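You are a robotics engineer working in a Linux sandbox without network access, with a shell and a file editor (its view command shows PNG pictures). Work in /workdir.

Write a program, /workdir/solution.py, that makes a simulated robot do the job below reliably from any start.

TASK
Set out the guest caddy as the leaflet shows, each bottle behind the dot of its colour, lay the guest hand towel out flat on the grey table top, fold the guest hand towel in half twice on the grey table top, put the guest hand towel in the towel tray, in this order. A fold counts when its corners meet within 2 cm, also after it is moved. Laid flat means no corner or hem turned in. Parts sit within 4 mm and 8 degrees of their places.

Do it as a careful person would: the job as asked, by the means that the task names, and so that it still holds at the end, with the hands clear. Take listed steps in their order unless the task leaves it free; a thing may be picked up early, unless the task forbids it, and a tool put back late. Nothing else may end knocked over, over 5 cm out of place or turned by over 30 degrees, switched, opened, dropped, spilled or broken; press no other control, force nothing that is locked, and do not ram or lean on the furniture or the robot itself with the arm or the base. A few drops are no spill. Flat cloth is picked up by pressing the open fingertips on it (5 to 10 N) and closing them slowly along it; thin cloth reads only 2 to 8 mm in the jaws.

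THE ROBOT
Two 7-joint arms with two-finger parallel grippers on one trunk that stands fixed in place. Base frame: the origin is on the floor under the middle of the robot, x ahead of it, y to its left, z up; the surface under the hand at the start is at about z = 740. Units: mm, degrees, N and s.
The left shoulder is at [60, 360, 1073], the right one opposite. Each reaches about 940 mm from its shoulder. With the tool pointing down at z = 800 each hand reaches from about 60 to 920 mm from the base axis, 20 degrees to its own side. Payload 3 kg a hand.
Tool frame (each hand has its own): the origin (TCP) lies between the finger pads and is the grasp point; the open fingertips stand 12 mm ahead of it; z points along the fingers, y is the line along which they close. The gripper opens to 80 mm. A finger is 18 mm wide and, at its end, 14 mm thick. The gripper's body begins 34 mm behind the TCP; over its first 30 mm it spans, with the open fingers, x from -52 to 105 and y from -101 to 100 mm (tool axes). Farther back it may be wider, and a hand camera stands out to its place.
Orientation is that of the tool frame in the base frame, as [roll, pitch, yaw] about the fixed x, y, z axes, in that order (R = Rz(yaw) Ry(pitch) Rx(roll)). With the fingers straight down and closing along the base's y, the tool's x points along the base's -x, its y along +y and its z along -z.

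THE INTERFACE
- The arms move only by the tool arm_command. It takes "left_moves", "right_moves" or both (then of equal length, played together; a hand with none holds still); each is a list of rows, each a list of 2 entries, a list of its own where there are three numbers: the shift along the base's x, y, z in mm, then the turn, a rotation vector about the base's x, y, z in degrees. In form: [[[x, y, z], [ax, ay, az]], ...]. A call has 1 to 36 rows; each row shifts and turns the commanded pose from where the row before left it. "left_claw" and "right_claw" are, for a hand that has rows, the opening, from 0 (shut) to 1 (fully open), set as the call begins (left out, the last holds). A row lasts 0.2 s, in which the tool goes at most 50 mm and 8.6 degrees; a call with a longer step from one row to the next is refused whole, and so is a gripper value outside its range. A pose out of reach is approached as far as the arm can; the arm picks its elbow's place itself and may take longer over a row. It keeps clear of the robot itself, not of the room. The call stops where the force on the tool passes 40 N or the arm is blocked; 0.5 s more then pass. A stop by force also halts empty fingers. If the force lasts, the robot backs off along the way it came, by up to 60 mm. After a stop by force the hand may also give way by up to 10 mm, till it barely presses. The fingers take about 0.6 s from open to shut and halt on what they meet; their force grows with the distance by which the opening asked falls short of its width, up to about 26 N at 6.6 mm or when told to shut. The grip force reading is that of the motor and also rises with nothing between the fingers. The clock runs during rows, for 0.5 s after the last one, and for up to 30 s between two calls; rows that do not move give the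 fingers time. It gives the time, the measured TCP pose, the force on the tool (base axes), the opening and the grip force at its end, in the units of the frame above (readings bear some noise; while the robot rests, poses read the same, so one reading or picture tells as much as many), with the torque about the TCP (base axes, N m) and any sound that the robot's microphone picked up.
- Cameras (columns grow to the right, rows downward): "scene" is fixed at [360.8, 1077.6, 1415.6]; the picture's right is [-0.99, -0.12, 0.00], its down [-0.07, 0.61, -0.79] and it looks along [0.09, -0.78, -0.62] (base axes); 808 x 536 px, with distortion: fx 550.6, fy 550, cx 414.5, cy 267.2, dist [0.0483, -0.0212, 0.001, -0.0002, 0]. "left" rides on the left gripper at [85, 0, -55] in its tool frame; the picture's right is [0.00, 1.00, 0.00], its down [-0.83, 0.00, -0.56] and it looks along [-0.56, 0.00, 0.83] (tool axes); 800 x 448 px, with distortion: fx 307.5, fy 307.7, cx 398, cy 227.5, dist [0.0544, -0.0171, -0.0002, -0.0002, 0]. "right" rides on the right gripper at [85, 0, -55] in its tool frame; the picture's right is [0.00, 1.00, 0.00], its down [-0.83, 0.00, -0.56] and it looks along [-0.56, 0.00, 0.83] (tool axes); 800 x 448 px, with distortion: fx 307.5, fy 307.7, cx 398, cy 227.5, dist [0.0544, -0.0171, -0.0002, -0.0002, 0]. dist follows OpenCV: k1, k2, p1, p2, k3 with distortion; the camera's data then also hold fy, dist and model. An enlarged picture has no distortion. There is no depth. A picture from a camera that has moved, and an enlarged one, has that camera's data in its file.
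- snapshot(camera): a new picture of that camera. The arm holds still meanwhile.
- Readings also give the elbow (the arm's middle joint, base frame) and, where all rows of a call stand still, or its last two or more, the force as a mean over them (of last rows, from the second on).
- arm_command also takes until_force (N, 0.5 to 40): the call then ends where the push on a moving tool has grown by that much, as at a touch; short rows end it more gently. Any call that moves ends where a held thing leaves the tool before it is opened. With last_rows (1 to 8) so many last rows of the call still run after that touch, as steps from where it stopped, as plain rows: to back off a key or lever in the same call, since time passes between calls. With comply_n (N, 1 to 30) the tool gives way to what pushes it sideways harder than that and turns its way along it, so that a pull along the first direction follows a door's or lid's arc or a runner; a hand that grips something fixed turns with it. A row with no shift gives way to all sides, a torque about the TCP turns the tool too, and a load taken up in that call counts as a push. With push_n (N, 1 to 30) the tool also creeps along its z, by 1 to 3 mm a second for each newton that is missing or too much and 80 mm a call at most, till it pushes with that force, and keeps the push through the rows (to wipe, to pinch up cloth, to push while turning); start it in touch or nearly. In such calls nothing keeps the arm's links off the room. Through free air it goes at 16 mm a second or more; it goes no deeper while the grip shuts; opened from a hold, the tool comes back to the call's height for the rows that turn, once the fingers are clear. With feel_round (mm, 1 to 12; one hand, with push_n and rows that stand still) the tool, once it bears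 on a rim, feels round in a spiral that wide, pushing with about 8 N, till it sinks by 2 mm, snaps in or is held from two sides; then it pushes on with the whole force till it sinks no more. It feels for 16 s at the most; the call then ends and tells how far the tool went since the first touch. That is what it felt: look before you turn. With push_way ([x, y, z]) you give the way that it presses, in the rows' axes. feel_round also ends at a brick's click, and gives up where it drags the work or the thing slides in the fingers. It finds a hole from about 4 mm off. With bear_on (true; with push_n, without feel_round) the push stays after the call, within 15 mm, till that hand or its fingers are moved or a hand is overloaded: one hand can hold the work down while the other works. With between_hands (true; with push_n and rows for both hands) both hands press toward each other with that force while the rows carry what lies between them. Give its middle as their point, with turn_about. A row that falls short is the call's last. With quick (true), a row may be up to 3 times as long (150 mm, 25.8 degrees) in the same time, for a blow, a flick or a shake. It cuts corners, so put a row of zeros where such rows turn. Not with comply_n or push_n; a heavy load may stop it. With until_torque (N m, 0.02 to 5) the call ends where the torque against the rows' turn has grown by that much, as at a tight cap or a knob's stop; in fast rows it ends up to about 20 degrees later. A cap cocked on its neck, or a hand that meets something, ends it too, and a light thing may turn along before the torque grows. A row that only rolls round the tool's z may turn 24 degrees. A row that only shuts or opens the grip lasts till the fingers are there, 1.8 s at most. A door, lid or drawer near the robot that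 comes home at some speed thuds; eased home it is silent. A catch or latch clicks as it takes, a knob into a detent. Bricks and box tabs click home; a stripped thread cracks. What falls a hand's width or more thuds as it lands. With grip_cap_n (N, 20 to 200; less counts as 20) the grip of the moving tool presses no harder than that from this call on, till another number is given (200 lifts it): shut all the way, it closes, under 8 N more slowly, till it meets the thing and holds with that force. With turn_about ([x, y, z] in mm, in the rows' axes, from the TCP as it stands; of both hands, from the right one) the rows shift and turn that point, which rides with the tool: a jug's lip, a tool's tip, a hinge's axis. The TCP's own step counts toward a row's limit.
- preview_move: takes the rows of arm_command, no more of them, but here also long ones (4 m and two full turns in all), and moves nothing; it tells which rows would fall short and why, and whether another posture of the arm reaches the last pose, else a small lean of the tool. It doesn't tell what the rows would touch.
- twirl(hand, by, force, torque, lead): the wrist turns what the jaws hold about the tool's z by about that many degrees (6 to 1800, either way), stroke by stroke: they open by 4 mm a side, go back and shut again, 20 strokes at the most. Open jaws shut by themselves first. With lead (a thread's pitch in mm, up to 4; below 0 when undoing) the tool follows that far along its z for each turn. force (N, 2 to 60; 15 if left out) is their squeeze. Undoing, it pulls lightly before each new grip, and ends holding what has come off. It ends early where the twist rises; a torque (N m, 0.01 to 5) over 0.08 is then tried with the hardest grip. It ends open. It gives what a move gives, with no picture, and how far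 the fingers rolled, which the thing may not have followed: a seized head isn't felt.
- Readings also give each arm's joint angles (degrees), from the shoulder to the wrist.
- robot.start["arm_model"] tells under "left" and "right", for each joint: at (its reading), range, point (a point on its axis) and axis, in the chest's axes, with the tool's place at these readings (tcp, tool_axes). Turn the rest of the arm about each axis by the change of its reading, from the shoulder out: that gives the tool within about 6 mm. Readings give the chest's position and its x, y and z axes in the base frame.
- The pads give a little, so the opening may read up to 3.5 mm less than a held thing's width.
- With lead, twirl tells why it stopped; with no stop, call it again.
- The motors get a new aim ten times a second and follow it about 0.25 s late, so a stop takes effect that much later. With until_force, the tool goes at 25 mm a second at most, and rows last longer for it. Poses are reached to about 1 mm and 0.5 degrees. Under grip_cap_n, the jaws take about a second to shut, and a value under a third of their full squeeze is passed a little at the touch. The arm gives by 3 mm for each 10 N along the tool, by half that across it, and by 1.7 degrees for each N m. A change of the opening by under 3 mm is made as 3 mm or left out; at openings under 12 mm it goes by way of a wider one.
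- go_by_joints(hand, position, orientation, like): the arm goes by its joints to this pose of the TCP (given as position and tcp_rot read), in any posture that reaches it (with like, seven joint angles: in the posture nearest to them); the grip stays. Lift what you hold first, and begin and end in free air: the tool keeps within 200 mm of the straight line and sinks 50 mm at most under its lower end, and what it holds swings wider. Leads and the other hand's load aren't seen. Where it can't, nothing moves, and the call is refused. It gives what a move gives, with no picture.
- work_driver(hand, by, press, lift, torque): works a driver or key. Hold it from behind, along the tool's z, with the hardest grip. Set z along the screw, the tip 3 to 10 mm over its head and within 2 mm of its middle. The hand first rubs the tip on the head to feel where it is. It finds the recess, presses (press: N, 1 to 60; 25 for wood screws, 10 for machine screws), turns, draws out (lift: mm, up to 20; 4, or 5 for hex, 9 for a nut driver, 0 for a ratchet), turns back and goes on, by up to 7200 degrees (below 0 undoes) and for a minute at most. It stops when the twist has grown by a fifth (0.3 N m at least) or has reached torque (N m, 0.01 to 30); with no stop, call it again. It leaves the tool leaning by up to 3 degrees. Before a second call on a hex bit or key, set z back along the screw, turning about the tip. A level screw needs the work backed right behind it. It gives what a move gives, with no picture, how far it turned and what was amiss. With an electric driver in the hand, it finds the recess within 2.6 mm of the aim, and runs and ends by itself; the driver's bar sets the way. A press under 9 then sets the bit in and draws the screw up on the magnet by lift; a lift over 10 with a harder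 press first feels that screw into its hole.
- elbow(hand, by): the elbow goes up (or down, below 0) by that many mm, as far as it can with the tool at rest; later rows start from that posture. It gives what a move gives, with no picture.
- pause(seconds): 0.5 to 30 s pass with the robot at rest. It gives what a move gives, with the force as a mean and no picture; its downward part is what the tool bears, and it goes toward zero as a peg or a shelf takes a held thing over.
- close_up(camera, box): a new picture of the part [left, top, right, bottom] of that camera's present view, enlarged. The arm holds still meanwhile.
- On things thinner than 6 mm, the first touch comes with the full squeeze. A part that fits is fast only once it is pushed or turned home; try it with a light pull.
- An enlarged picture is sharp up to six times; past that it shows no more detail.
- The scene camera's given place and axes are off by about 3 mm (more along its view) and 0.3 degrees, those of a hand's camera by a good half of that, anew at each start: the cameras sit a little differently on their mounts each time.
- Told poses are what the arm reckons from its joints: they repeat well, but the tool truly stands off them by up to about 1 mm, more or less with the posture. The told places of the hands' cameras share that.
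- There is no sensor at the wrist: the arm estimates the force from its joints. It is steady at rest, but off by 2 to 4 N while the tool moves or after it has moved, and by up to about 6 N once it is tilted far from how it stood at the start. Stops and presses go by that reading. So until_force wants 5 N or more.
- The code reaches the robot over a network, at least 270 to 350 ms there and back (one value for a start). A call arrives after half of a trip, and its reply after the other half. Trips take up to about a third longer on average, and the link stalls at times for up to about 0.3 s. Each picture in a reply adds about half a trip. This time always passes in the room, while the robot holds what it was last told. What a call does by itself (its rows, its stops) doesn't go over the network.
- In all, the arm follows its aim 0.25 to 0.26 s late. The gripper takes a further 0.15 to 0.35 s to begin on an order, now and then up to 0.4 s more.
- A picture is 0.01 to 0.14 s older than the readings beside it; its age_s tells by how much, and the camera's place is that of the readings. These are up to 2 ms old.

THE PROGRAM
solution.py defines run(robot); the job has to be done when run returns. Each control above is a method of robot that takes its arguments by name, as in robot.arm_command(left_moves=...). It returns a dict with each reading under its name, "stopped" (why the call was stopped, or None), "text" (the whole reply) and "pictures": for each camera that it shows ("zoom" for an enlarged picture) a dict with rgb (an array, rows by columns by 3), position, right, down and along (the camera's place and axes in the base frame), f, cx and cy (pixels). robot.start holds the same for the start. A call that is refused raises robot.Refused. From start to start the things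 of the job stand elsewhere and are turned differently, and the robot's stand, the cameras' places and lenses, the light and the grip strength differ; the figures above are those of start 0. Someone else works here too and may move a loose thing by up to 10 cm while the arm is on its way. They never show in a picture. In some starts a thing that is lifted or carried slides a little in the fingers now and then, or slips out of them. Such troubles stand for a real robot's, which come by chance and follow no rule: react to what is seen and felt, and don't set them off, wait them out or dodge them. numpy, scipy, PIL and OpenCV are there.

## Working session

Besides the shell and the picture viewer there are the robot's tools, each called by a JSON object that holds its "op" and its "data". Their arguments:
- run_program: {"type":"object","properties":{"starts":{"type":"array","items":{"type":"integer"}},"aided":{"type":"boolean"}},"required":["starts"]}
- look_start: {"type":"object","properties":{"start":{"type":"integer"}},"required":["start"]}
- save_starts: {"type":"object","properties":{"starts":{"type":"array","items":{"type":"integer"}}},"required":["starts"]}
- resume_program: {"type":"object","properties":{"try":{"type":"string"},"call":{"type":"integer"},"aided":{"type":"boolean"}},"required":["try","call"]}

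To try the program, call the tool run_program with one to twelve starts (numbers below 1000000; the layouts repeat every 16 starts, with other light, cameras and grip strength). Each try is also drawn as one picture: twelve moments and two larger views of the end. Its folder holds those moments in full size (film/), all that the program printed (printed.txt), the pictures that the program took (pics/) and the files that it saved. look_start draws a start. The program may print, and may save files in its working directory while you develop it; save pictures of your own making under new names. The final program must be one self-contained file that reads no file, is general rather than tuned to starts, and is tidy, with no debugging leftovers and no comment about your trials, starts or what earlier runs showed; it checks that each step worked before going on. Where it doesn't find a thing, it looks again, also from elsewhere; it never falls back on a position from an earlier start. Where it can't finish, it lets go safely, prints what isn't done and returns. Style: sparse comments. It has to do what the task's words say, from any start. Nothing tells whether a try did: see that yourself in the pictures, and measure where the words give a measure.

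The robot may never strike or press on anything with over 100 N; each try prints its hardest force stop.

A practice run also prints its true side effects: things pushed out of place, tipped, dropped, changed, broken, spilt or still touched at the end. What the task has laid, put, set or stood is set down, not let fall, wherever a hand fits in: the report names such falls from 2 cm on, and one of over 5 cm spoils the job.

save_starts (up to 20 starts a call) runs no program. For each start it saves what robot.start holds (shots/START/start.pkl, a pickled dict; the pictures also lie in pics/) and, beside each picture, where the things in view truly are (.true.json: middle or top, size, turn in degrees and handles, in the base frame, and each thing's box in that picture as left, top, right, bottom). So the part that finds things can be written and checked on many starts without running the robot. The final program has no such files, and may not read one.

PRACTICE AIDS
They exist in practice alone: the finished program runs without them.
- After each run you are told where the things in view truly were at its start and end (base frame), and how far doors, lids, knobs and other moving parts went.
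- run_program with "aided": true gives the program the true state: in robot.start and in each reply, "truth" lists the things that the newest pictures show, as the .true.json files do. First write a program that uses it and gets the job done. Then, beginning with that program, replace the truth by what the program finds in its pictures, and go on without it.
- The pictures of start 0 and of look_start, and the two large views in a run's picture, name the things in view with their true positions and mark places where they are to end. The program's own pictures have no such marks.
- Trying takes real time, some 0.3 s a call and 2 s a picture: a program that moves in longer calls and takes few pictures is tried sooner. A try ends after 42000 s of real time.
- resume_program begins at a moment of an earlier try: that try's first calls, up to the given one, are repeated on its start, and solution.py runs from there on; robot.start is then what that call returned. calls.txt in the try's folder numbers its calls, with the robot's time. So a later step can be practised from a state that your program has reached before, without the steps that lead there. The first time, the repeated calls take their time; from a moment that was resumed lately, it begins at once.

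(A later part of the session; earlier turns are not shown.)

```bash
cd /workdir; ls; ls dev; wc -l src/*.py; cat dev/lt.sh; cat src/g_towel.py
```

```text
__pycache__
dev
pics
runs
shots
solution.py
src
src_017
src_020
src_022
src_023
src_027
src_028
start0
a.png
b.png
c1.py
c2.py
c3.py
c4.py
cam.py
cv.py
data.py
dbg.py
e1.py
e2.py
e3.py
e4.py
e5.py
e6.py
e7.py
e8.py
e9.py
fake.py
faketowel.py
iv.py
iv2.py
iv3.py
layouts.py
lg.sh
lib0.py
lib1.py
lib2.py
lk.py
lt.sh
map.py
mk.sh
mont.py
o1.txt
o2.txt
p21.py
r0.py
r1.py
r2.py
sig.py
sites.py
snap.py
sp.py
t1.py
t10.py
t2.py
t3.py
t4.py
t5.py
t6.py
t7.py
t8.py
t9.py
top.py
tr.py
trayt.py
tv.py
tw.py
vw.py
vw2.py
vz.py
w0.py
w1.py
w2.py
w3.py
w4.py
w5.py
w5t.py
w6.py
w6t.py
   305 src/a_base.py
   313 src/b_sight.py
   171 src/c_things.py
   133 src/d_bench.py
   385 src/e_caddy.py
   128 src/f_outline.py
   622 src/g_towel.py
    28 src/h_main.py
  2085 total
#!/bin/bash
# lt.sh RUN STARTS... : condensed towel logs
r=$1; shift
for s in "$@"; do echo "== $s"; sed 's/\.0\b//g; s/  */ /g; s/, /,/g; s/; the commanded.*//; s/-> None//; s/Pinch(layers=1,//; s/\],\[/|/g; s/\[\[/[/g; s/\]\]/]/g; s/stopped in row//; s/out of reach,approached as far as the arm can//' runs/${r}_start$s/log.txt | grep -v "${X:-^zzz}" | cut -c1-${W:-170}; done


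# ---------------------------------------------------------------- holding cloth

# The inner finger pins the cloth so deep from its edge. The outer one, so high over the table, pushes the edge up
# against it, and so takes that many of the layers. What ends up in the jaws falls flat again when they open.
Pinch = namedtuple("Pinch", "layers taken depth gap clearance from_side in_jaws")
SINGLE = Pinch(1, 1, 34, 41, 1.0, 18, 35)
DOUBLE = Pinch(2, 2, 56, 62, 0.3, 15, 50)
PACKET = Pinch(4, 4, 66, 73, -0.5, 0, 49)
TOP_LAYER = Pinch(2, 1, 48, 55, 7.0, 28, 40)
TOP_HALF = Pinch(4, 2, 54, 60, 13.0, 40, 48)
PRESSED_LAYER, ARM_GIVE = 3.6, 1.8
AHEAD = vec(1, 0)


def together(*steps):
    return {hand: [step[hand] for step in steps] for hand in steps[0]}


def raised(poses, z):
    return {hand: moved(pose, z=z) for hand, pose in poses.items()}


def tips_of(pose):
    return carry(frame_of(pose), (0, 0, FINGERTIP))


def wrist_gap(poses):
    wrists, tips = (np.subtract(*[carry(frame_of(pose), (0, 0, z)) for pose in poses.values()]) for z in (-207, 0))
    return min(norm(wrists) - 30 * abs(tips[0]) / norm(tips), norm(tips) + 110)


def elbow_room(poses):
    """0 where two hands have room beside each other, infinite where they would meet."""
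    gap = wrist_gap(poses) if len(poses) > 1 else math.inf
    return max(0, 256 - gap) if gap > 205 else math.inf


def eased(poses, line=None):
    """The same fingertips, with the hands leaning as far as their reach needs: along the line, if one is given."""
    choices = []
    for hand, pose in poses.items():
        tips, best = tips_of(pose), []
        sideways = left_of(way(pose[3]))
        for toward in (sideways, way(azimuth(hand, tips))) if line is None else (line,):
            options = [(angle, tips_at(tips[:2], tips[2], pose[3], pose[4:] + angle * toward)) for angle in range(-68, 69, 4)]
            best.append(min(((min(strain(hand, p), 100 + abs(stretch(hand, p) - 450)) + 0.35 * abs(angle), p)
                             for angle, p in options), key=cost_of))
        choices.append(best)
    options = [(sum(cost for cost, _ in choice), dict(zip(poses, (pose for _, pose in choice))))
               for choice in itertools.product(*choices)]
    return min(options, key=lambda option: option[0] + min(elbow_room(option[1]), 200))[1]


def cost_of(option):
    return option[0]


def deeper(pinch, misses):
    more = min(4 * misses, 8, 80 - pinch.gap)
    return pinch._replace(depth=pinch.depth + more, gap=pinch.gap + more, in_jaws=pinch.in_jaws + 0.7 * more)


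def facing(corners):
    """For each hand, the way along the hem toward the other."""
    return {hand: unit(corners[OTHER[hand]] - corners[hand]) for hand in corners}


def across(corners, toward):
    normal = left_of(facing(corners)["left"])
    return normal * np.sign(normal @ toward)


def midway(corners):
    return np.mean(list(corners.values()), 0)


def on_hem(hand, spot, along, inward, z, pitch=0.0, roll=0.0):
    """Fingers astride a line along the hem, with the camera outward."""
    return tips_at(spot, z, easy_yaw(hand, spot, heading(along)), pitch * along + roll * inward)


def slope_of(pinch):
    return (PRESSED_LAYER * pinch.layers - pinch.clearance) / (pinch.gap + 14)


def pinching(hand, corner, along, inward, pinch, pitch):
    spot = corner + pinch.from_side * along + (pinch.depth - pinch.gap / 2) * inward
    z = TABLE + 0.3 + PRESSED_LAYER * pinch.layers - slope_of(pinch) * pinch.gap / 2 + 0.157 * abs(pitch)
    return on_hem(hand, spot, along, inward, z, pitch, math.degrees(slope_of(pinch)))


def inward_of(pose):
    closing = left_of(way(pose[3]))
    return closing * np.sign(closing @ pose[4:])


def respaced(corners, span):
    """Corners so far apart; of two that lie one behind the other, the far one stays."""
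    along, excess = facing(corners), norm(np.subtract(*corners.values())) - span
    return {hand: corner + along[hand] * excess * (1 + along[hand][0]) / 2 for hand, corner in corners.items()}


def abreast(hands, half, middle, z, onward=AHEAD):
    """Poses that hold a hem so high, square to the way onward."""
    return eased({hand: tips_at(middle + half * SIDE[hand] * left_of(onward), TABLE + z, heading(onward) - 90 * SIDE[hand])
                  for hand in hands})


def swing(start, goal):
    """Steps from one hold to another in which the hands turn round their middle, and rise early."""
    ends = [{hand: tips_of(pose) for hand, pose in poses.items()} for poses in (start, goal)]
    steps = []
    for share in (0.25, 0.5, 0.75):
        step, middle = {}, np.average([midway(end) for end in ends], 0, (1 - share, share))
        for hand in start:
            first, last = (end[hand][:2] - midway(end)[:2] for end in ends)
            angle = heading(last) + (1 - share) * wrap(heading(first) - heading(last))
            xy = middle[:2] + np.interp(share, (0, 1), (norm(first), norm(last))) * way(angle)
            z = np.interp(math.sqrt(share), (0, 1), [end[hand][2] for end in ends])
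            step[hand] = tips_at(xy, z, np.interp(share, (0, 1), (start[hand][3], goal[hand][3])))
        steps.append(eased(step))
    return steps + [goal]


def trailing(hands, half, origin, onward, length):
    """Steps from where the towel hangs free to where its held hem lies at the origin, and the rest onward from it."""
    path = [(length + 44, length + 14)] * 5 + [(length + 4, length - 16), (0.815 * length, 0.85 * length),
                                                (0.45 * length, 0.44 * length), (60, 48), (SINGLE.in_jaws, 10)]
    return [abreast(hands, half, origin + far * onward, z, onward) for far, z in path]


def level_quad(near, depth):
    return near + np.array([(depth, -0.5), (depth, 0.5), (0, 0.5), (0, -0.5)]) * (1, WIDTH)


# ---------------------------------------------------------------- the towel

Stroke = namedtuple("Stroke", "cost starts targets pitches picks drops")
FOLDED_LENGTH, FOLDED_WIDTH = 207.0, 153.0
SHAPES = ((LENGTH, WIDTH, 16), (FOLDED_LENGTH, WIDTH, 24), (FOLDED_LENGTH, FOLDED_WIDTH, 36))
TRAY_FLOOR, TRAY_ROOM = TABLE + 6, vec(138, 103)
# In the second fold the upper layer takes the shorter way round, so the first one sets it aside by half the gain.
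SET_ASIDE = 4.0, 14.0


class Towel:
    def __init__(self, bench):
        self.bench, self.arms, self.eyes = bench, bench.arms, bench.eyes
        self.where = bench.caddy[:2, 3] + (-70, 380)
        self.near = self.far = self.sideways = None
        self.misses = self.slides = self.peels = self.idle = self.redone = 0
        self.hint, self.shunned = ([], 0), []
        self.hem_end = 0.0

    # ---- seeing

    def look(self, layers=1):
        """The whole outline, from above."""
        best = None
        for distance, shift in ((560, 0), (560, 0), (620, 0), (620, 250), (620, -250)):
            view = self.bench.look_at(self.where + (-15, shift), distance - 50 * layers)
            self.bench.spot_tray([view])
            outline = Outline(view, layers)
            if outline.area:
                best, self.where = outline, outline.middle
                if outline.seen.mean() > (0.995 if distance < 600 else 0.9):
                    break
        if best is None:
            raise GiveUp("the towel isn't found")
        return best

    def sight(self, corners, outward, layers, within):
        """Each hand's camera finds its corner anew; None if one doesn't."""
        along, found = facing(corners), {}
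        for hand, corner in corners.items():
            outline = Outline(self.eyes.look(hand), layers)
            found[hand] = outline.square_corner(corner, heading(outward - along[hand]), within)
        return None if any(corner is None for corner in found.values()) else found

    # ---- planning

    def stroke(self, starts, targets, pinch, blocks):
        """The best lean of each hand along the hem for taking these corners to those."""
        onward, rated = unit(midway(targets) - midway(starts)), {}
        for hand in HANDS:
            along, ahead, rated[hand] = facing(starts)[hand], facing(targets)[hand], []
            for pitch in range(-30, 31, 6):
                poses = [pinching(hand, starts[hand], along, across(starts, onward), pinch, pitch),
                         on_hem(hand, targets[hand] + pinch.from_side * ahead - pinch.in_jaws * onward, ahead, onward,
                                TABLE + 6 + 12 * pinch.taken, pitch)]
                cost = sum(strain(hand, pose) for pose in poses) + 0.3 * abs(pitch) + 0.4 * max(0, 24 * along[0] - pitch) * (along[0] > 0.7)
                if cost < math.inf:
                    rated[hand].append((cost + sum(crowding(moved(pose, z=2), pinch.gap, blocks) for pose in poses), pitch, *poses))
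        options = [Stroke(math.inf, starts, targets, None, None, None)]
        for pair in itertools.product(*rated.values()):
            costs, pitches, picks, drops = (dict(zip(HANDS, values)) for values in zip(*pair))
            options.append(Stroke(sum(costs.values()) + elbow_room(picks), starts, targets, pitches, picks, drops))
        return min(options, key=cost_of)

    def first_strokes(self, quad, far, blocks):
        targets = {hand: far + (0, WIDTH / 2 * SIDE[hand]) for hand in HANDS}
        return [self.stroke({"left": quad[2], "right": quad[3]}, targets, SINGLE, blocks)]

    def second_strokes(self, quad, sideways, blocks, pinch=DOUBLE):
        order = (0, 1) if sideways > 0 else (1, 0)
        return sorted((self.stroke(*({far: quad[a], OTHER[far]: quad[3 - a]} for a in order), pinch, blocks)
                       for far in HANDS), key=cost_of)

    def choose_site(self):
        """Where the near hem is to lie when the towel is spread, where the far one when it is folded,
        and toward which side the second fold goes."""
        blocks, edge, rated = self.bench.blocks(), self.bench.edge, []
        area = lattice((0, LENGTH), (-WIDTH / 2, WIDTH / 2), step=12)
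        area = area[np.abs((area - (LENGTH / 2, 0)) / (LENGTH, WIDTH)).max(1) > 0.49]
        for near in lattice((edge + 12, edge + 132), self.bench.caddy[1, 3] + (270, 550), step=8):
            clear = min(block.beside(area + near).min() for block in blocks)
            folded = min(norm(near + (9, 135 * SIDE[hand]) - SHOULDER[hand][:2]) for hand in HANDS)
            far = max(norm(near + (LENGTH, 135 * SIDE[hand]) - SHOULDER[hand][:2]) for hand in HANDS)
            rated.append((max(0, 40 - clear) ** 2 / 12 + max(0, edge + 34 - near[0]) ** 2 / 8
                          + max(0, 325 - folded) ** 2 / 25 + max(0, far - 790) ** 2 / 400
                          + sum(4 * max(0, 24 - norm(near - old)) for old in self.shunned), near))
        for _, self.near in sorted(rated, key=cost_of)[:40]:
            if self.first_strokes(level_quad(self.near, LENGTH), self.near + (280, 0), blocks)[0].cost < math.inf:
                break
        rated = []
        for shift in lattice((200, 320), (-40, 40), step=40):
            far = self.near + shift
            clear = min(block.beside(area * (0.6, 1) + far - (FOLDED_LENGTH + 20, 0)).min() for block in blocks)
            cost = (self.first_strokes(level_quad(self.near, LENGTH), far, blocks)[0].cost + max(0, 45 - clear) ** 2 / 12
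                    + 0.3 * abs(shift[1]) + 0.03 * abs(far[0] - 580))
            half = level_quad(far - (FOLDED_LENGTH, 0), FOLDED_LENGTH)
            rated += [(cost + self.second_strokes(half, sideways, blocks)[0].cost - 4 * sideways, far, sideways)
                      for sideways in (1, -1)]
        _, self.far, self.sideways = min(rated, key=cost_of)
        self.shunned.append(self.near)

    def grips(self, hand, corner, sense, pinch, blocks):
        """(cost, pose) for the ways to pinch the hem that leaves a corner anticlockwise (1) or clockwise (-1)."""
        along = way(heading(corner.inward) - sense * corner.angle / 2)
        at = corner.at + along * np.clip(pinch.depth / math.tan(math.radians(min(corner.angle, 90))), 0, 16)
        found = []
        for pitch in range(-36, 37, 6):
            pose = pinching(hand, at, along, sense * left_of(along), pinch, pitch)
            cost = strain(hand, pose) + 0.3 * abs(pitch) if tips_of(pose)[0] > self.bench.edge + 8 else math.inf
            if cost < math.inf and (crowded := crowding(moved(pose, z=2), pinch.gap, blocks)) < 15:
                found.append((cost + crowded, pose))
        return found

    def hem_grips(self, first, second, pinch):
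        """Poses of both hands for pinching the ends of a hem, the best first, then some with more room between them."""
        blocks, found = self.bench.blocks(), []
        for hand in HANDS:
            turning = abs(wrap(heading((first.at - second.at) * SIDE[hand]) - 90))
            pairs = itertools.product(self.grips(hand, first, 1, pinch, blocks), self.grips(OTHER[hand], second, -1, pinch, blocks))
            options = [(a + b + elbow_room({hand: p, OTHER[hand]: q}) + turning / 4, {hand: p, OTHER[hand]: q})
                       for (a, p), (b, q) in pairs if turning < 135]
            while options:
                found.append(min(options, key=cost_of))
                options = [option for option in options if wrist_gap(option[1]) > wrist_gap(found[-1][1]) + 35]
        return [poses for cost, poses in sorted(found, key=cost_of)[:5] if cost < 170]

    def plain_grip(self, outline, wanted):
        """A pose for pinching a pleat out of the cloth, well inside the outline and near the wanted spot."""
        blocks, rated = self.bench.blocks(), []
        spots = lattice(*zip(outline.points.min(0), outline.points.max(0)), step=15)
        spots = sorted(spots, key=lambda spot: norm(spot - wanted) - 4 * min(outline.inside(spot), 40))
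        tray = Block(self.bench.tray[:3, 3], TABLE + 35, (131, 96), heading(self.bench.tray[:, 0]))
< truncated lines 369-458 >
...of the site."""
        if half > 155:
            for side in (1, -1) if self.near[1] > -60 else (-1, 1):
                yield trailing(HANDS, half - 4, self.near + (LENGTH / 2, side * WIDTH / 2), vec(0, -side), WIDTH)
        yield trailing(HANDS, min(half, 150), self.near, AHEAD, LENGTH)

    def lay(self, poses):
        """Lifts the pinched towel till it hangs, and trails it down onto the site."""
        lifted = eased(raised(poses, 50))
        half = np.clip(norm(np.subtract(*map(tips_of, poses.values()))) / 2 - 8, 110, 122)
        if not self.carry(lifted, *swing(lifted, abreast(HANDS, half, self.near + (150, 0), 280)), step=35):
            return self.put_down()
        for steps in self.ways_down(self.draw_taut(half)):
            up = swing(self.held(HANDS), steps[0])
            if self.arms.can_follow(together(*up, *steps[5:])):
                break
        if not (self.carry(*up, step=35) and self.carry(*steps[1:])):
            return self.put_down()
        self.hint = [tips_of(pose)[:2] for pose in steps[-1].values()], 2
        self.where, self.hem_end = self.near + (LENGTH / 2, 0), 180.0
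        return self.release(HANDS)

    def shake_out(self, outline):
        """Lets the towel hang from one pleat, and trails it down."""
        poses = self.plain_grip(outline, outline.points[np.argmax(outline.points @ (1, self.sideways))])
        if not poses:
            raise GiveUp("the towel is out of reach")
        if self.pleat(poses):
            (hand, pose), = self.held(poses).items()
            lifted, steps = eased({hand: moved(pose, z=250)}), self.diagonal(hand)
            if not (self.carry(lifted, *swing(lifted, steps[0]), step=35) and self.carry(*steps[1:])):
                return self.put_down()
            self.where = self.near + (180, 0)
            self.release(poses)

    def drag(self, outline, spot, shift):
        """Draws the cloth near the spot over the table."""
        poses = self.plain_grip(outline, spot)
        if poses and self.pleat(poses):
            lifted = raised(self.held(poses), 12)
            self.carry(lifted, eased({hand: moved(pose, shift) for hand, pose in lifted.items()}), step=15)
            self.release(poses, 70)
        return poses is not None

    def draw_in(self, outline, first, second):
        """Draws a hem that can't be pinched to where both hands have room at it."""
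        blocks, ends, shifts = self.bench.blocks(), np.array([first.at, second.at]), lattice((-160, 160), (-160, 160), step=20)
        places, body = ends + shifts[:, None], outline.points[::10] + shifts[:, None] / 2
        room, clear = (np.min([block.beside(points) for block in blocks], (0, 2)) for points in (places, body))
        outside = places - places.clip((max(self.bench.edge + 50, 385), -270), (700, 270))
        shift = shifts[np.argmin(norm(shifts, axis=1) + 3 * norm(outside, axis=2).sum(1)
                                 + 4 * (70 - room).clip(0) + 4 * (10 - clear).clip(0))]
        self.hint = ends + shift, -2.5
        return norm(shift) > 0 and any([self.drag(outline, end.at + 62 * end.inward, shift + 20 * unit(shift))
                                        for end in (first, second)])

    def draw_aside(self):
        """Draws the towel away from the caddy, and off the parts that it covers."""
        outline, middle = self.look(), self.bench.caddy[:2, 3]
        nearest = outline.points[norm(outline.points - middle, axis=1).argmin()]
        away = unit(unit(outline.middle - nearest) + (0, 1))
        self.drag(outline, nearest + 95 * unit(outline.middle - nearest), 130 * away)

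    def spread(self, outline):
        """One round toward a flat towel: it is laid by the likeliest hem."""
        (spots, weight), self.hint = self.hint, ([], 0)

        def doubt(hem):
            return hem[0] + weight * all(any(norm(end.at - spot) < 60 for spot in spots) for end in hem[1:])

        pinch, hems = deeper(SINGLE, self.misses), sorted(outline.hems(), key=doubt)[:8]
        if outline.is_rectangle(*SHAPES[1]) and self.peels < 4:
            self.peels += 1
            pinch, hems = TOP_LAYER if self.peels % 2 else pinch, [(0, *outline.end_corners(self.hem_end))]
        elif any(outline.is_rectangle(*shape, ahead) for shape in SHAPES[1:] for ahead in (0, 90)):
            hems = []
        for hem in hems:
            if doubt(hem) > doubt(hems[0]) + (0.7 if outline.area < 0.55 else 2.5) and self.slides < 2:
                self.slides += 1
                if self.draw_in(outline, *hems[0][1:]):
                    return
            for poses in self.hem_grips(*hem[1:], pinch):
                if self.misses < 4 and self.hover(poses):
                    self.slides, self.hint = 0, ([end.at for end in hem[1:]], -1 * (self.misses < 2))
                    return self.pinch(poses, pinch) and self.lay(poses)
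        self.misses = self.slides = self.peels = 0
        self.shake_out(outline)

    # ---- folding

    def take_hem(self, stroke, pinch):
        """Looks at two corners again from above them, and pinches them; gives the distance between them."""
        inward = across(stroke.starts, midway(stroke.targets) - midway(stroke.starts))
        corners = stroke.starts if pinch.taken < pinch.layers else self.sight(stroke.starts, -inward, pinch.layers, 30)
        if not corners:
            return None
        poses = {hand: pinching(hand, corners[hand], facing(corners)[hand], inward, pinch, stroke.pitches[hand]) for hand in HANDS}
        if not self.pinch(poses, pinch):
            return None
        if min(map(self.arms.gap, HANDS)) < 2.4 * pinch.taken:
            self.misses += 1
            return self.release(HANDS, pinch.gap)
        return norm(np.subtract(*corners.values()))

    def turn_over(self, strokes, pinch, length, aim=None):
        """Carries a hem over the towel's middle; in the first fold the whole towel is drawn along to the far end of the site.
        With an aim, it goes by the corners that it sees at the targets. Gives the stroke as it was done, if it was."""
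        pinch = deeper(pinch, self.misses)
        stroke = next((s for s in strokes if s.cost < math.inf and self.hover(s.picks, s.drops)), None)
        span = stroke and self.take_hem(stroke, pinch)
        self.idle = 0 if span else self.idle + 1
        if not span:
            return None
        targets = stroke.targets
        onward = across(targets, midway(targets) - midway(stroke.starts))
        flap, low = length / 2 - pinch.in_jaws, TABLE + 6 + 12 * pinch.taken

        def over(back, z):
            corners, along = aim(targets, span) if aim else targets, facing(targets)
            poses = {hand: on_hem(hand, corners[hand] + pinch.from_side * along[hand] - back * onward, along[hand],
                                  onward, z, stroke.pitches[hand]) for hand in HANDS}
            return eased(poses, onward) if z > low + 30 else poses

        def arc(along, up):
            return over(length / 2 - along * flap, low + up * flap)

        peel = [{hand: moved(pose, 15 * onward, 40) for hand, pose in self.held(HANDS).items()}]
        peel += [over(back, TABLE + z) for back, z in ((271, 195), (211, 234), (178, 175))] if pinch.layers == 1 else [
            arc(-0.55, 0.65), arc(-0.05, 0.92)]
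        for steps, within in ((peel, 70), (None, 25)):
            if not self.carry(*(steps or (arc(0.4, 0.8), arc(0.64, 0.5), arc(0.82, 0.25)))):
                return self.put_down()
            targets = aim and self.sight(targets, onward, pinch.layers, within) or targets
            onward = across(targets, onward)
        if not self.carry(arc(0.95, 0.06), arc(1, 0), arc(1, 0), step=15):
            return self.put_down()
        self.release(HANDS, pinch.gap + 6)
        self.where, self.hem_end, self.peels = midway(targets) - length / 4 * onward, 0.0, 0
        return stroke._replace(targets=targets)

    def gauge(self, hand, target, normals, layers):
        """Along the two normals: how far the top layer's corner, and how far the outermost, lie beyond the target."""
        view = self.eyes.look(hand)
        top = top_corner(view, target, normals, layers)
        outer = Outline(view, layers).square_corner(target, heading(normals.sum(0)), 50)
        return None if top is None or outer is None else (normals @ (top - target), normals @ (outer - target))

    def scatter(self, stroke):
        """How far apart the corners lie that the first fold has brought together."""
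        targets, along, worst = stroke.targets, facing(stroke.targets), 0.0
        onward = across(targets, AHEAD)
        self.arms.follow(together(eased({hand: on_hem(hand, targets[hand] + 22 * along[hand] + 55 * onward, along[hand], onward,
                                                      TABLE + 135, stroke.pitches[hand]) for hand in HANDS})), gap=80)
        for hand in HANDS:
            seen = self.gauge(hand, targets[hand], np.array([onward, -along[hand]]), 2)
            worst = max(worst, norm(np.ptp([*seen, (0, -1)], axis=0)) if seen else math.inf)
        return worst

    def first_fold(self, outline):
        def aim(targets, span):
            lead = "left" if self.sideways > 0 else "right"
            along, slack = facing(targets)[OTHER[lead]], norm(np.subtract(*targets.values())) - span + 2
            return {lead: targets[lead] + min(SET_ASIDE[0], SET_ASIDE[1] - slack) * along,
                    OTHER[lead]: targets[OTHER[lead]] + SET_ASIDE[1] * along - 2 * across(targets, AHEAD)}

        stroke = self.turn_over(self.first_strokes(outline.quad(), self.far, self.bench.blocks()), SINGLE, LENGTH, aim)
        return 1 if stroke and self.scatter(stroke) < 19.5 else 0

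    def second_fold(self, outline):
        def aim(targets, span):
            return respaced(targets, span - 2)

        if not self.turn_over(self.second_strokes(outline.quad(), self.sideways, self.bench.blocks()), DOUBLE, WIDTH, aim):
            return 1
        return 2 if self.square_up(self.look(4), TABLE) else self.open_packet()

    def open_packet(self):
        """Turns the upper half back, on the site."""
        for _ in range(5):
            outline = self.look(4)
            if not outline.is_rectangle(*SHAPES[2], self.hem_end):
                break
            quad, place = outline.quad(self.hem_end), self.far + (-FOLDED_LENGTH / 2, self.sideways * (WIDTH - FOLDED_WIDTH) / 2)
            if norm(outline.middle - place) > 60 or abs(wrap(heading(quad[0] - quad[3]))) > 15:
                self.transfer(outline, place, [AHEAD], TABLE)
                continue
            spine = [0, 3] if self.sideways > 0 else [1, 2]
            quad[spine] -= self.sideways * (WIDTH - FOLDED_WIDTH + 10) * left_of(unit(quad[0] - quad[3]))
            if self.turn_over(self.second_strokes(quad, -self.sideways, self.bench.blocks(), TOP_HALF), TOP_HALF, WIDTH) is not None:
                break
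        return 1

    # ---- the packet

    def in_tray(self, points):
        local = carry(np.linalg.inv(self.bench.tray), at_height(points, TABLE))[..., :2]
        return bool((np.abs(local) < TRAY_ROOM + 4).all())

    def ways_to_move(self, outline, middle, directions, floor):
        """(cost, way, pinch, steps): the hem end is pinched, lifted till the packet hangs, and trailed down."""
        quad, blocks = outline.quad(self.hem_end), self.bench.blocks(hollow=True)
        along, under = unit(quad[1] - quad[0]), TRAY_FLOOR - TABLE if self.in_tray(outline.middle) else 0
        inward, hanging, end = left_of(along), FOLDED_LENGTH - PACKET.in_jaws, FOLDED_LENGTH / 2 - PACKET.in_jaws - 8
        aside = self.sideways * (norm(quad[1] - quad[0]) / 2 - 55)
        spot = quad[:2].mean(0) + aside * along
        for hand, sense, onward in itertools.product(HANDS, (1, -1), directions):
            picks = [moved(pinching(hand, spot, sense * along, inward, PACKET, pitch), z=under) for pitch in range(-18, 19, 6)]
            cost, pick = min(((strain(hand, pose) + abs(pose[4:] @ along) + crowding(moved(pose, z=3), PACKET.gap, blocks), pose)
                              for pose in picks), key=cost_of)
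            yaw = easy_yaw(hand, middle, pick[3] + heading(onward) - heading(-inward) + 4 * self.sideways)
            steps = [eased({hand: moved(pick, (back * hanging + 25) * inward, up * hanging + 35)})
                     for back, up in ((0.03, 0), (0.2, 0.5), (0.4, 1.2))]
            steps += [eased({hand: tips_at(middle + (aside - 14 * self.sideways) * left_of(onward) + (end - back * hanging) * onward,
                                           floor + 28 + up * hanging, yaw)}, onward)
                      for back, up in ((1.05, 1.25), (1.03, 0.88), (0.82, 0.65), (0.42, 0.3), (0.18, 0.08), (0, 0))]
            cost += sum(strain(hand, step[hand]) + 0.2 * norm(step[hand][4:]) for step in steps[3:]) / 3 + 0.05 * abs(yaw - pick[3])
            yield cost + norm(steps[-1][hand][4:]), onward, {hand: pick}, steps

    def transfer(self, outline, middle, directions, floor):
        """Moves the packet, to lie there with its hem end toward one of the directions."""
        ways = sorted(self.ways_to_move(outline, middle, directions, floor), key=cost_of)
        onward, poses, steps = next((w[1:] for w in ways if w[0] < math.inf and self.hover(w[2], *w[3])), (None,) * 3)
        taken = poses and self.pinch(poses, PACKET)
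        self.idle = 0 if taken else self.idle + 1
        if not taken:
            return False
        if not (self.carry(*steps[:4]) and self.arms.hold(poses, 3) and self.carry(*steps[4:])):
            return self.put_down()
        self.release(poses, 80)
        self.where, self.hem_end = middle, heading(onward)
        return True

    def square_up(self, outline, floor):
        return outline.is_rectangle(*SHAPES[2], self.hem_end)

    def stow(self, outline):
        self.bench.find_tray()
        tray = self.bench.tray[:2]
        if not self.transfer(self.look(4), tray[:, 3], [tray[:, 0], -tray[:, 0]], TRAY_FLOOR):
            return 2
        outline = self.look(4)
        return 3 if self.in_tray(outline.points) and self.square_up(outline, TRAY_FLOOR) else self.open_packet()

    def advance(self, folds):
        """Takes the next step with a towel that should have so many folds; gives how many it has then, 3 once it is stowed."""
        outline = self.look(2 ** folds)
        if self.idle > 3:
            self.idle = 0
            if folds == 2:
                return self.open_packet()
            self.choose_site()
        elif outline.is_rectangle(*SHAPES[folds], self.hem_end * (folds == 2)):
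            return (self.first_fold, self.second_fold, self.stow)[folds](outline)
        self.spread(outline)
        return 0

    def put_away(self):
        self.choose_site()
        folds = 0
        for _ in range(60):
            folds = self.advance(folds)
            if folds == 3:
                return
        raise GiveUp("the towel doesn't come out neatly folded")
```

```bash
cd /workdir; sed -n 245,345p src/g_towel.py; cat src/h_main.py; cat dev/w6.py
```

```text
            pose = pinching(hand, at, along, sense * left_of(along), pinch, pitch)
            cost = strain(hand, pose) + 0.3 * abs(pitch) if tips_of(pose)[0] > self.bench.edge + 8 else math.inf
            if cost < math.inf and (crowded := crowding(moved(pose, z=2), pinch.gap, blocks)) < 15:
                found.append((cost + crowded, pose))
        return found

    def hem_grips(self, first, second, pinch):
        """Poses of both hands for pinching the ends of a hem, the best first, then some with more room between them."""
        blocks, found = self.bench.blocks(), []
        for hand in HANDS:
            turning = abs(wrap(heading((first.at - second.at) * SIDE[hand]) - 90))
            pairs = itertools.product(self.grips(hand, first, 1, pinch, blocks), self.grips(OTHER[hand], second, -1, pinch, blocks))
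            options = [(a + b + elbow_room({hand: p, OTHER[hand]: q}) + turning / 4, {hand: p, OTHER[hand]: q})
                       for (a, p), (b, q) in pairs if turning < 135]
            while options:
                found.append(min(options, key=cost_of))
                options = [option for option in options if wrist_gap(option[1]) > wrist_gap(found[-1][1]) + 35]
        return [poses for cost, poses in sorted(found, key=cost_of)[:5] if cost < 170]

    def plain_grip(self, outline, wanted):
        """A pose for pinching a pleat out of the cloth, well inside the outline and near the wanted spot."""
        blocks, rated = self.bench.blocks(), []
        spots = lattice(*zip(outline.points.min(0), outline.points.max(0)), step=15)
        spots = sorted(spots, key=lambda spot: norm(spot - wanted) - 4 * min(outline.inside(spot), 40))
        tray = Block(self.bench.tray[:3, 3], TABLE + 35, (131, 96), heading(self.bench.tray[:, 0]))
        for rank, spot in enumerate(spots[:60]):
            in_tray = tray.beside(spot) < -40
            for hand, yaw in itertools.product(HANDS, (0, 45, 90, 135)):
                pose = tips_at(spot, TABLE + 6 + 32 * in_tray, easy_yaw(hand, spot, yaw, 180))
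                pose = eased({hand: pose}, way(yaw))[hand]
                cost = strain(hand, pose) + 0.3 * norm(pose[4:]) + rank if spot[0] > self.bench.edge + 45 else math.inf
                if cost < math.inf:
                    rated.append((cost + crowding(pose, 60, blocks), {hand: pose}))
            if rated and min(rated, key=cost_of)[0] < rank + 15:
                break
        return next((poses for cost, poses in sorted(rated, key=cost_of)[:6] if cost < math.inf and self.hover(poses)), None)

    # ---- handling

    def hover(self, poses, *later):
        """Brings the hands over these poses, if they can go on from there through the later ones."""
        for aside in (set(HANDS) - set(poses), HANDS):
            for hand in aside:
                self.bench.park(hand)
            paths = self.arms.routes(eased(raised(poses, 95)), self.bench.headroom())
            if self.arms.can_follow({hand: paths[hand] + [step[hand] for step in (poses, *later)] for hand in poses}):
                return self.arms.follow(paths, gap=80)
        return False

    def pinch(self, poses, pinch):
        arms, near = self.arms, raised(poses, 3 + 2.4 * pinch.layers)
        arms.follow(together(eased(raised(poses, 65)), *[raised(poses, 42)] * 3), gap=pinch.gap)
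        arms.follow(together(near), 8, until_force=9)
        if all(arms.pose(hand)[2] < near[hand][2] + 8 for hand in poses):
            arms.follow(together(*[raised(poses, -ARM_GIVE)] * 2), 0.8 + 0.4 * pinch.layers, grip_cap_n=20)
            self.squeeze({hand: inward_of(pose) for hand, pose in poses.items()}, pinch)
        self.misses = 0 if self.holds(poses) else self.misses + 1
        return not self.misses or self.release(poses, pinch.gap)

    def squeeze(self, inward, pinch):
        """Closes by steps, while the hands follow so that the inner fingers stay where they are."""
        gaps = (pinch.gap, 0.72 * pinch.gap, 0.46 * pinch.gap, 0)
        for wide, narrow, sink in zip(gaps, gaps[1:], (slope_of(pinch), slope_of(pinch) / 2, 0)):
            shift = (wide - max(narrow, 3 * pinch.taken)) / 4
            self.arms.command({hand: [[(shift * vec(way, -sink)).tolist(), [0, 0, 0]]] * 2 + [STILL]
                               for hand, way in inward.items()}, narrow)
        self.arms.command({hand: [[[0, 0, 5], [0, 0, 0]]] + [STILL] * 2 for hand in inward}, 0)

    def pleat(self, poses):
        """Feels down onto the cloth and pinches it."""
        self.arms.hold(poses, gap=60)
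        self.arms.follow({hand: [np.append(pose[:2], [TABLE + 8, *pose[3:]])] for hand, pose in poses.items()}, 5, until_force=6)
        self.arms.hold(poses, 4, push_n=7)
        self.arms.hold(poses, 6, gap=0, push_n=7, grip_cap_n=20)
        return self.holds(poses) or self.release(poses)

    def holds(self, hands):
        return all(1.2 < self.arms.gap(hand) < 27 for hand in hands)

    def held(self, hands):
        return {hand: self.arms.pose(hand) for hand in hands}

    def carry(self, *steps, step=25):
        paths = together(*steps)
        self.arms.follow(paths, step)
        return not self.arms.now["stopped"] and self.arms.lag(paths) < 25 and self.holds(paths)

    def release(self, hands, gap=50, shift=(0, 0)):
        rows = [STILL] + [[[*map(float, vec(shift) / 3), 0], [0, 0, 0]]] * 3
        self.arms.command(dict.fromkeys(hands, rows), max(gap, *(self.arms.gap(hand) + 8 for hand in hands)))
        poses = self.held(hands)
        self.arms.follow(together(raised(poses, 25), eased(raised(poses, 100))), 20)
        return False

    def diagonal(self, hand):
        onward = unit(vec(LENGTH, 200))
        return trailing([hand], 0, self.near + (15, -100), onward, 440)

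    def put_down(self):
        """After a slip, whatever is still held is trailed down toward the robot."""
        hands = [hand for hand in HANDS if self.holds([hand])]


# ---------------------------------------------------------------- the job

def do_job(bench, undone):
    caddy = Caddy(bench)
    view = bench.get_bearings()
    caddy.read_dots(view)
    towel = Towel(bench)
    missing = caddy.set_out(view)
    for _ in range(2):
        if missing:
            towel.draw_aside()
            missing = caddy.set_out()
    undone[:-1] = [f"the {name} in the caddy" for name in missing]
    towel.put_away()
    undone.pop()


def run(robot):
    bench, undone = Bench(robot), ["the caddy", "the folded towel in the tray"]
    try:
        do_job(bench, undone)
    except (GiveUp, robot.Refused) as reason:
        print("Stopped:", reason)
    for hand in HANDS:
        bench.park(hand)
    print("Not done: " + ", ".join(undone) if undone else "Done.")
def axes_of(T,o):
    q=o.quad(T.hem_end); i=int(T.sideways>0); X=unit(q[0]-q[3]+q[1]-q[2]); return q[i],np.array([X,T.sideways*left_of(X)])
def state(T,N):
    C=tw()[T.order]; return [I([*(N@(c-C[0])[:2]),c[2]-740]) for c in C],spreadof(C[:,:2])
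def above(T,c,N,floor):
    b=T.bench; hand=HANDS[int(c[1]<-70)]; b.park(OTHER[hand]); tgt=vec(c-5*N.sum(0),floor+15)
    cost,pose=min(((strain(hand,p)+.3*abs(p[3]-b.arms.pose(hand)[3])/3,p) for k in (-N[0],-N[1],-N.sum(0)) for p in [looking(tgt,200,easy_yaw(hand,c,heading(k)+180),0)]),key=cost_of)
    b.arms.travel(hand,pose,850,gap=80); T.gauge(hand,c,N,4); return hand
def best(T,hand,opts,gap):
    bl=T.bench.blocks(hollow=True)
    cost,p=min(((strain(hand,p)+.3*norm(p[4:])+.05*abs(p[3]-T.arms.pose(hand)[3])+crowding(moved(p,z=2),gap,bl,room=4),p) for p in opts),key=cost_of)
    return p if cost<math.inf else None
def down(T,hand,p,gap):
    A=T.arms; A.travel(hand,moved(p,z=45),850,gap=gap); A.move(hand,p,step=8,until_force=8); return A.pose(hand)[2]<p[2]+3
def trial(T,hand,kind,N,floor,k):
    A=T.arms; C=tw()[T.order]; L=C[:,:2]@N.T; X,Y=N; at=lambda x,y:x*X+y*Y; u=floor-TABLE
    if kind in('nudge','nudge2'):
        gap=0 if kind=='nudge' else 70; m=rnd.choice([3,-3])-6*k; x=L[2,0]-14-gap/2; y0=L[:,1].max()+3+9+1.5; y1=L[3,1]+3+9+m
        p=best(T,hand,[tips_at(at(x,y0),floor+7,easy_yaw(hand,C[0],heading(s*Y)),a*Y+r*X) for s in(1,-1) for a in(0,-10,10) for r in((0,-15,15) if not gap else(0,))],gap)
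        if p is None: return 'no room'
        if down(T,hand,p,gap): A.move(hand,moved(p,(y1-y0)*Y),moved(p,(y1-y0)*Y),step=3); A.move(hand,moved(p,(y1-y0+6)*Y,10),moved(p,z=60),step=10)
        else: A.move(hand,moved(p,z=60)); return 'blocked'
        return m
    if kind=='pat':
        p=best(T,hand,[tips_at(at(L[3,0]-16,L[3,1]-12),floor+16,easy_yaw(hand,C[0],heading(s*Y)),a*Y+r*X) for s in(1,-1) for a in(0,-15,15) for r in(0,-15,15)],0)
        if p is None: return 'no room'
        A.travel(hand,moved(p,z=45),850,gap=0); A.move(hand,p,step=5,until_force=6); A.move(hand,moved(p,z=60),step=15); return
    P={'pin':PACKET._replace(from_side=16,clearance=7),'shift':TOP_HALF._replace(from_side=20),'pull':Pinch(4,1,44,50,18.5,20,40)}[kind]
    if kind=='pull': P=P._replace(clearance=14); edge=at(*(L[3]+3)); u+=3.5
    else: edge=at(L[2,0]+3,L[2:,1].max()+3)
    p=best(T,hand,[moved(pinching(hand,edge-(s<0)*2*P.from_side*X,-s*X,-Y,P,a),z=u) for s in(1,-1) for a in range(-24,25,12)],P.gap)
    if p is None: return 'no room'
    A.travel(hand,moved(p,z=80),850,gap=80)
    if kind=='pin':
        if down(T,hand,moved(p,z=10),P.gap):
            A.move(hand,moved(p,z=-ARM_GIVE),step=2); m=rnd.choice([3,-5])-6*k; d=np.clip(L[2,1]-L[3,1]-m+7,8,45)
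            A.command({hand:[[(-d/4*vec(Y,0)).tolist(),[0,0,0]]]*2+[STILL]*2},P.gap-d); T.release([hand],P.gap); return m
        return T.release([hand])
    if not T.pinch({hand:p},P): return 'miss'
    d=vec(0,12) if kind=='pull' else (L[0]+L[1]-L[2]-L[3])/2
    q=A.pose(hand); A.move(hand,moved(q,z=8),moved(q,at(*d),8),moved(q,at(*d),4),step=4); T.release([hand],P.gap+6); return I(d)
def square_up(T,o,floor):
    tray=floor>TABLE
    if not o.is_rectangle(*SHAPES[2],T.hem_end): twlog('no packet'); return False
    c,N=axes_of(T,o); F=T.bench.tray
    log(SPY.n,SPY.t,'TRAY' if tray else 'ERR2',*state(T,N),sides(o,T.hem_end),*([I(N@(o.middle-F[:2,3])),I(wrap(heading(N[0])-heading(F[:,0]),0,180))] if tray else []))
    hand=above(T,c,N,floor)
    if spreadof(tw()[:,:2])>45: return False
    if tray or rnd.random()<.5:
        kind=rnd.choice(['nudge']*4+['nudge2','pin','pin','pull'])
        for k,kind in [(0,'pat')]*(rnd.random()<.3)+[(0,kind),(1,kind),(0,'shift')]:
            L=tw()[T.order][:,:2]@N.T
            if kind=='shift' and norm(L[0]+L[1]-L[2]-L[3])<12 or k and (L[2,1]-L[3,1]<11 or kind=='pull'): continue
            c0=tw()[T.order[0]]; r=trial(T,hand,kind,N,floor,k); above(T,c,N,floor)
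            log(SPY.n,SPY.t,'TRIAL',kind,k,r,*state(T,N),'L1 moved',I(N@(tw()[T.order[0]]-c0)[:2]))
    return not tray
Towel.square_up=square_up
_ff=Towel.first_fold
def first_fold(T,o):
    global SET_ASIDE
    C=tw(); i=np.argsort(C[:,0]); B,A=(sorted(j,key=lambda k:-C[k,1]*T.sideways) for j in(i[:2],i[2:])); T.order=[A[0],B[0],B[1],A[1]]
    SET_ASIDE=rnd.choice([(4.,14.),(7.,16.)]); r=_ff(T,o); C=tw()[T.order]
    log(SPY.n,SPY.t,'ERR1',SET_ASIDE,r,I(C[1]-C[0]),I(C[2]-C[3]))
    if r and not NOTE.get('peeled') and rnd.random()<(.25 if SPY.t<300 else 0): NOTE['peeled']=1; return 0
    return r
Towel.first_fold=first_fold
_lk=Towel.look
def look(T,layers=1):
    if SPY.t>LIMIT: raise GiveUp('time')
    o=_lk(T,layers); twlog(f'look a{o.area:.2f} {sides(o,T.hem_end)}'); return o
Towel.look=look
LIMIT=760
FULL=[(681,420),(592,119),(646,365),(393,395),(603,386)]
_run=run
@guarded
def run(robot):
    global LIMIT
    trace_towel(); trace(Caddy,'set_out',args=False); trace(Caddy,'put_in')
    t=SPY.truth.get('towel tray')
    if t and any(norm(vec(t['centre'][:2])-f)<6 for f in FULL):
        LIMIT=850; log('FULL'); return _run(robot)
    b=Bench(robot); b.get_bearings(); loose(b); T=Towel(b)
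    try: T.put_away()
    except GiveUp as e: log('GIVEUP',e)
```

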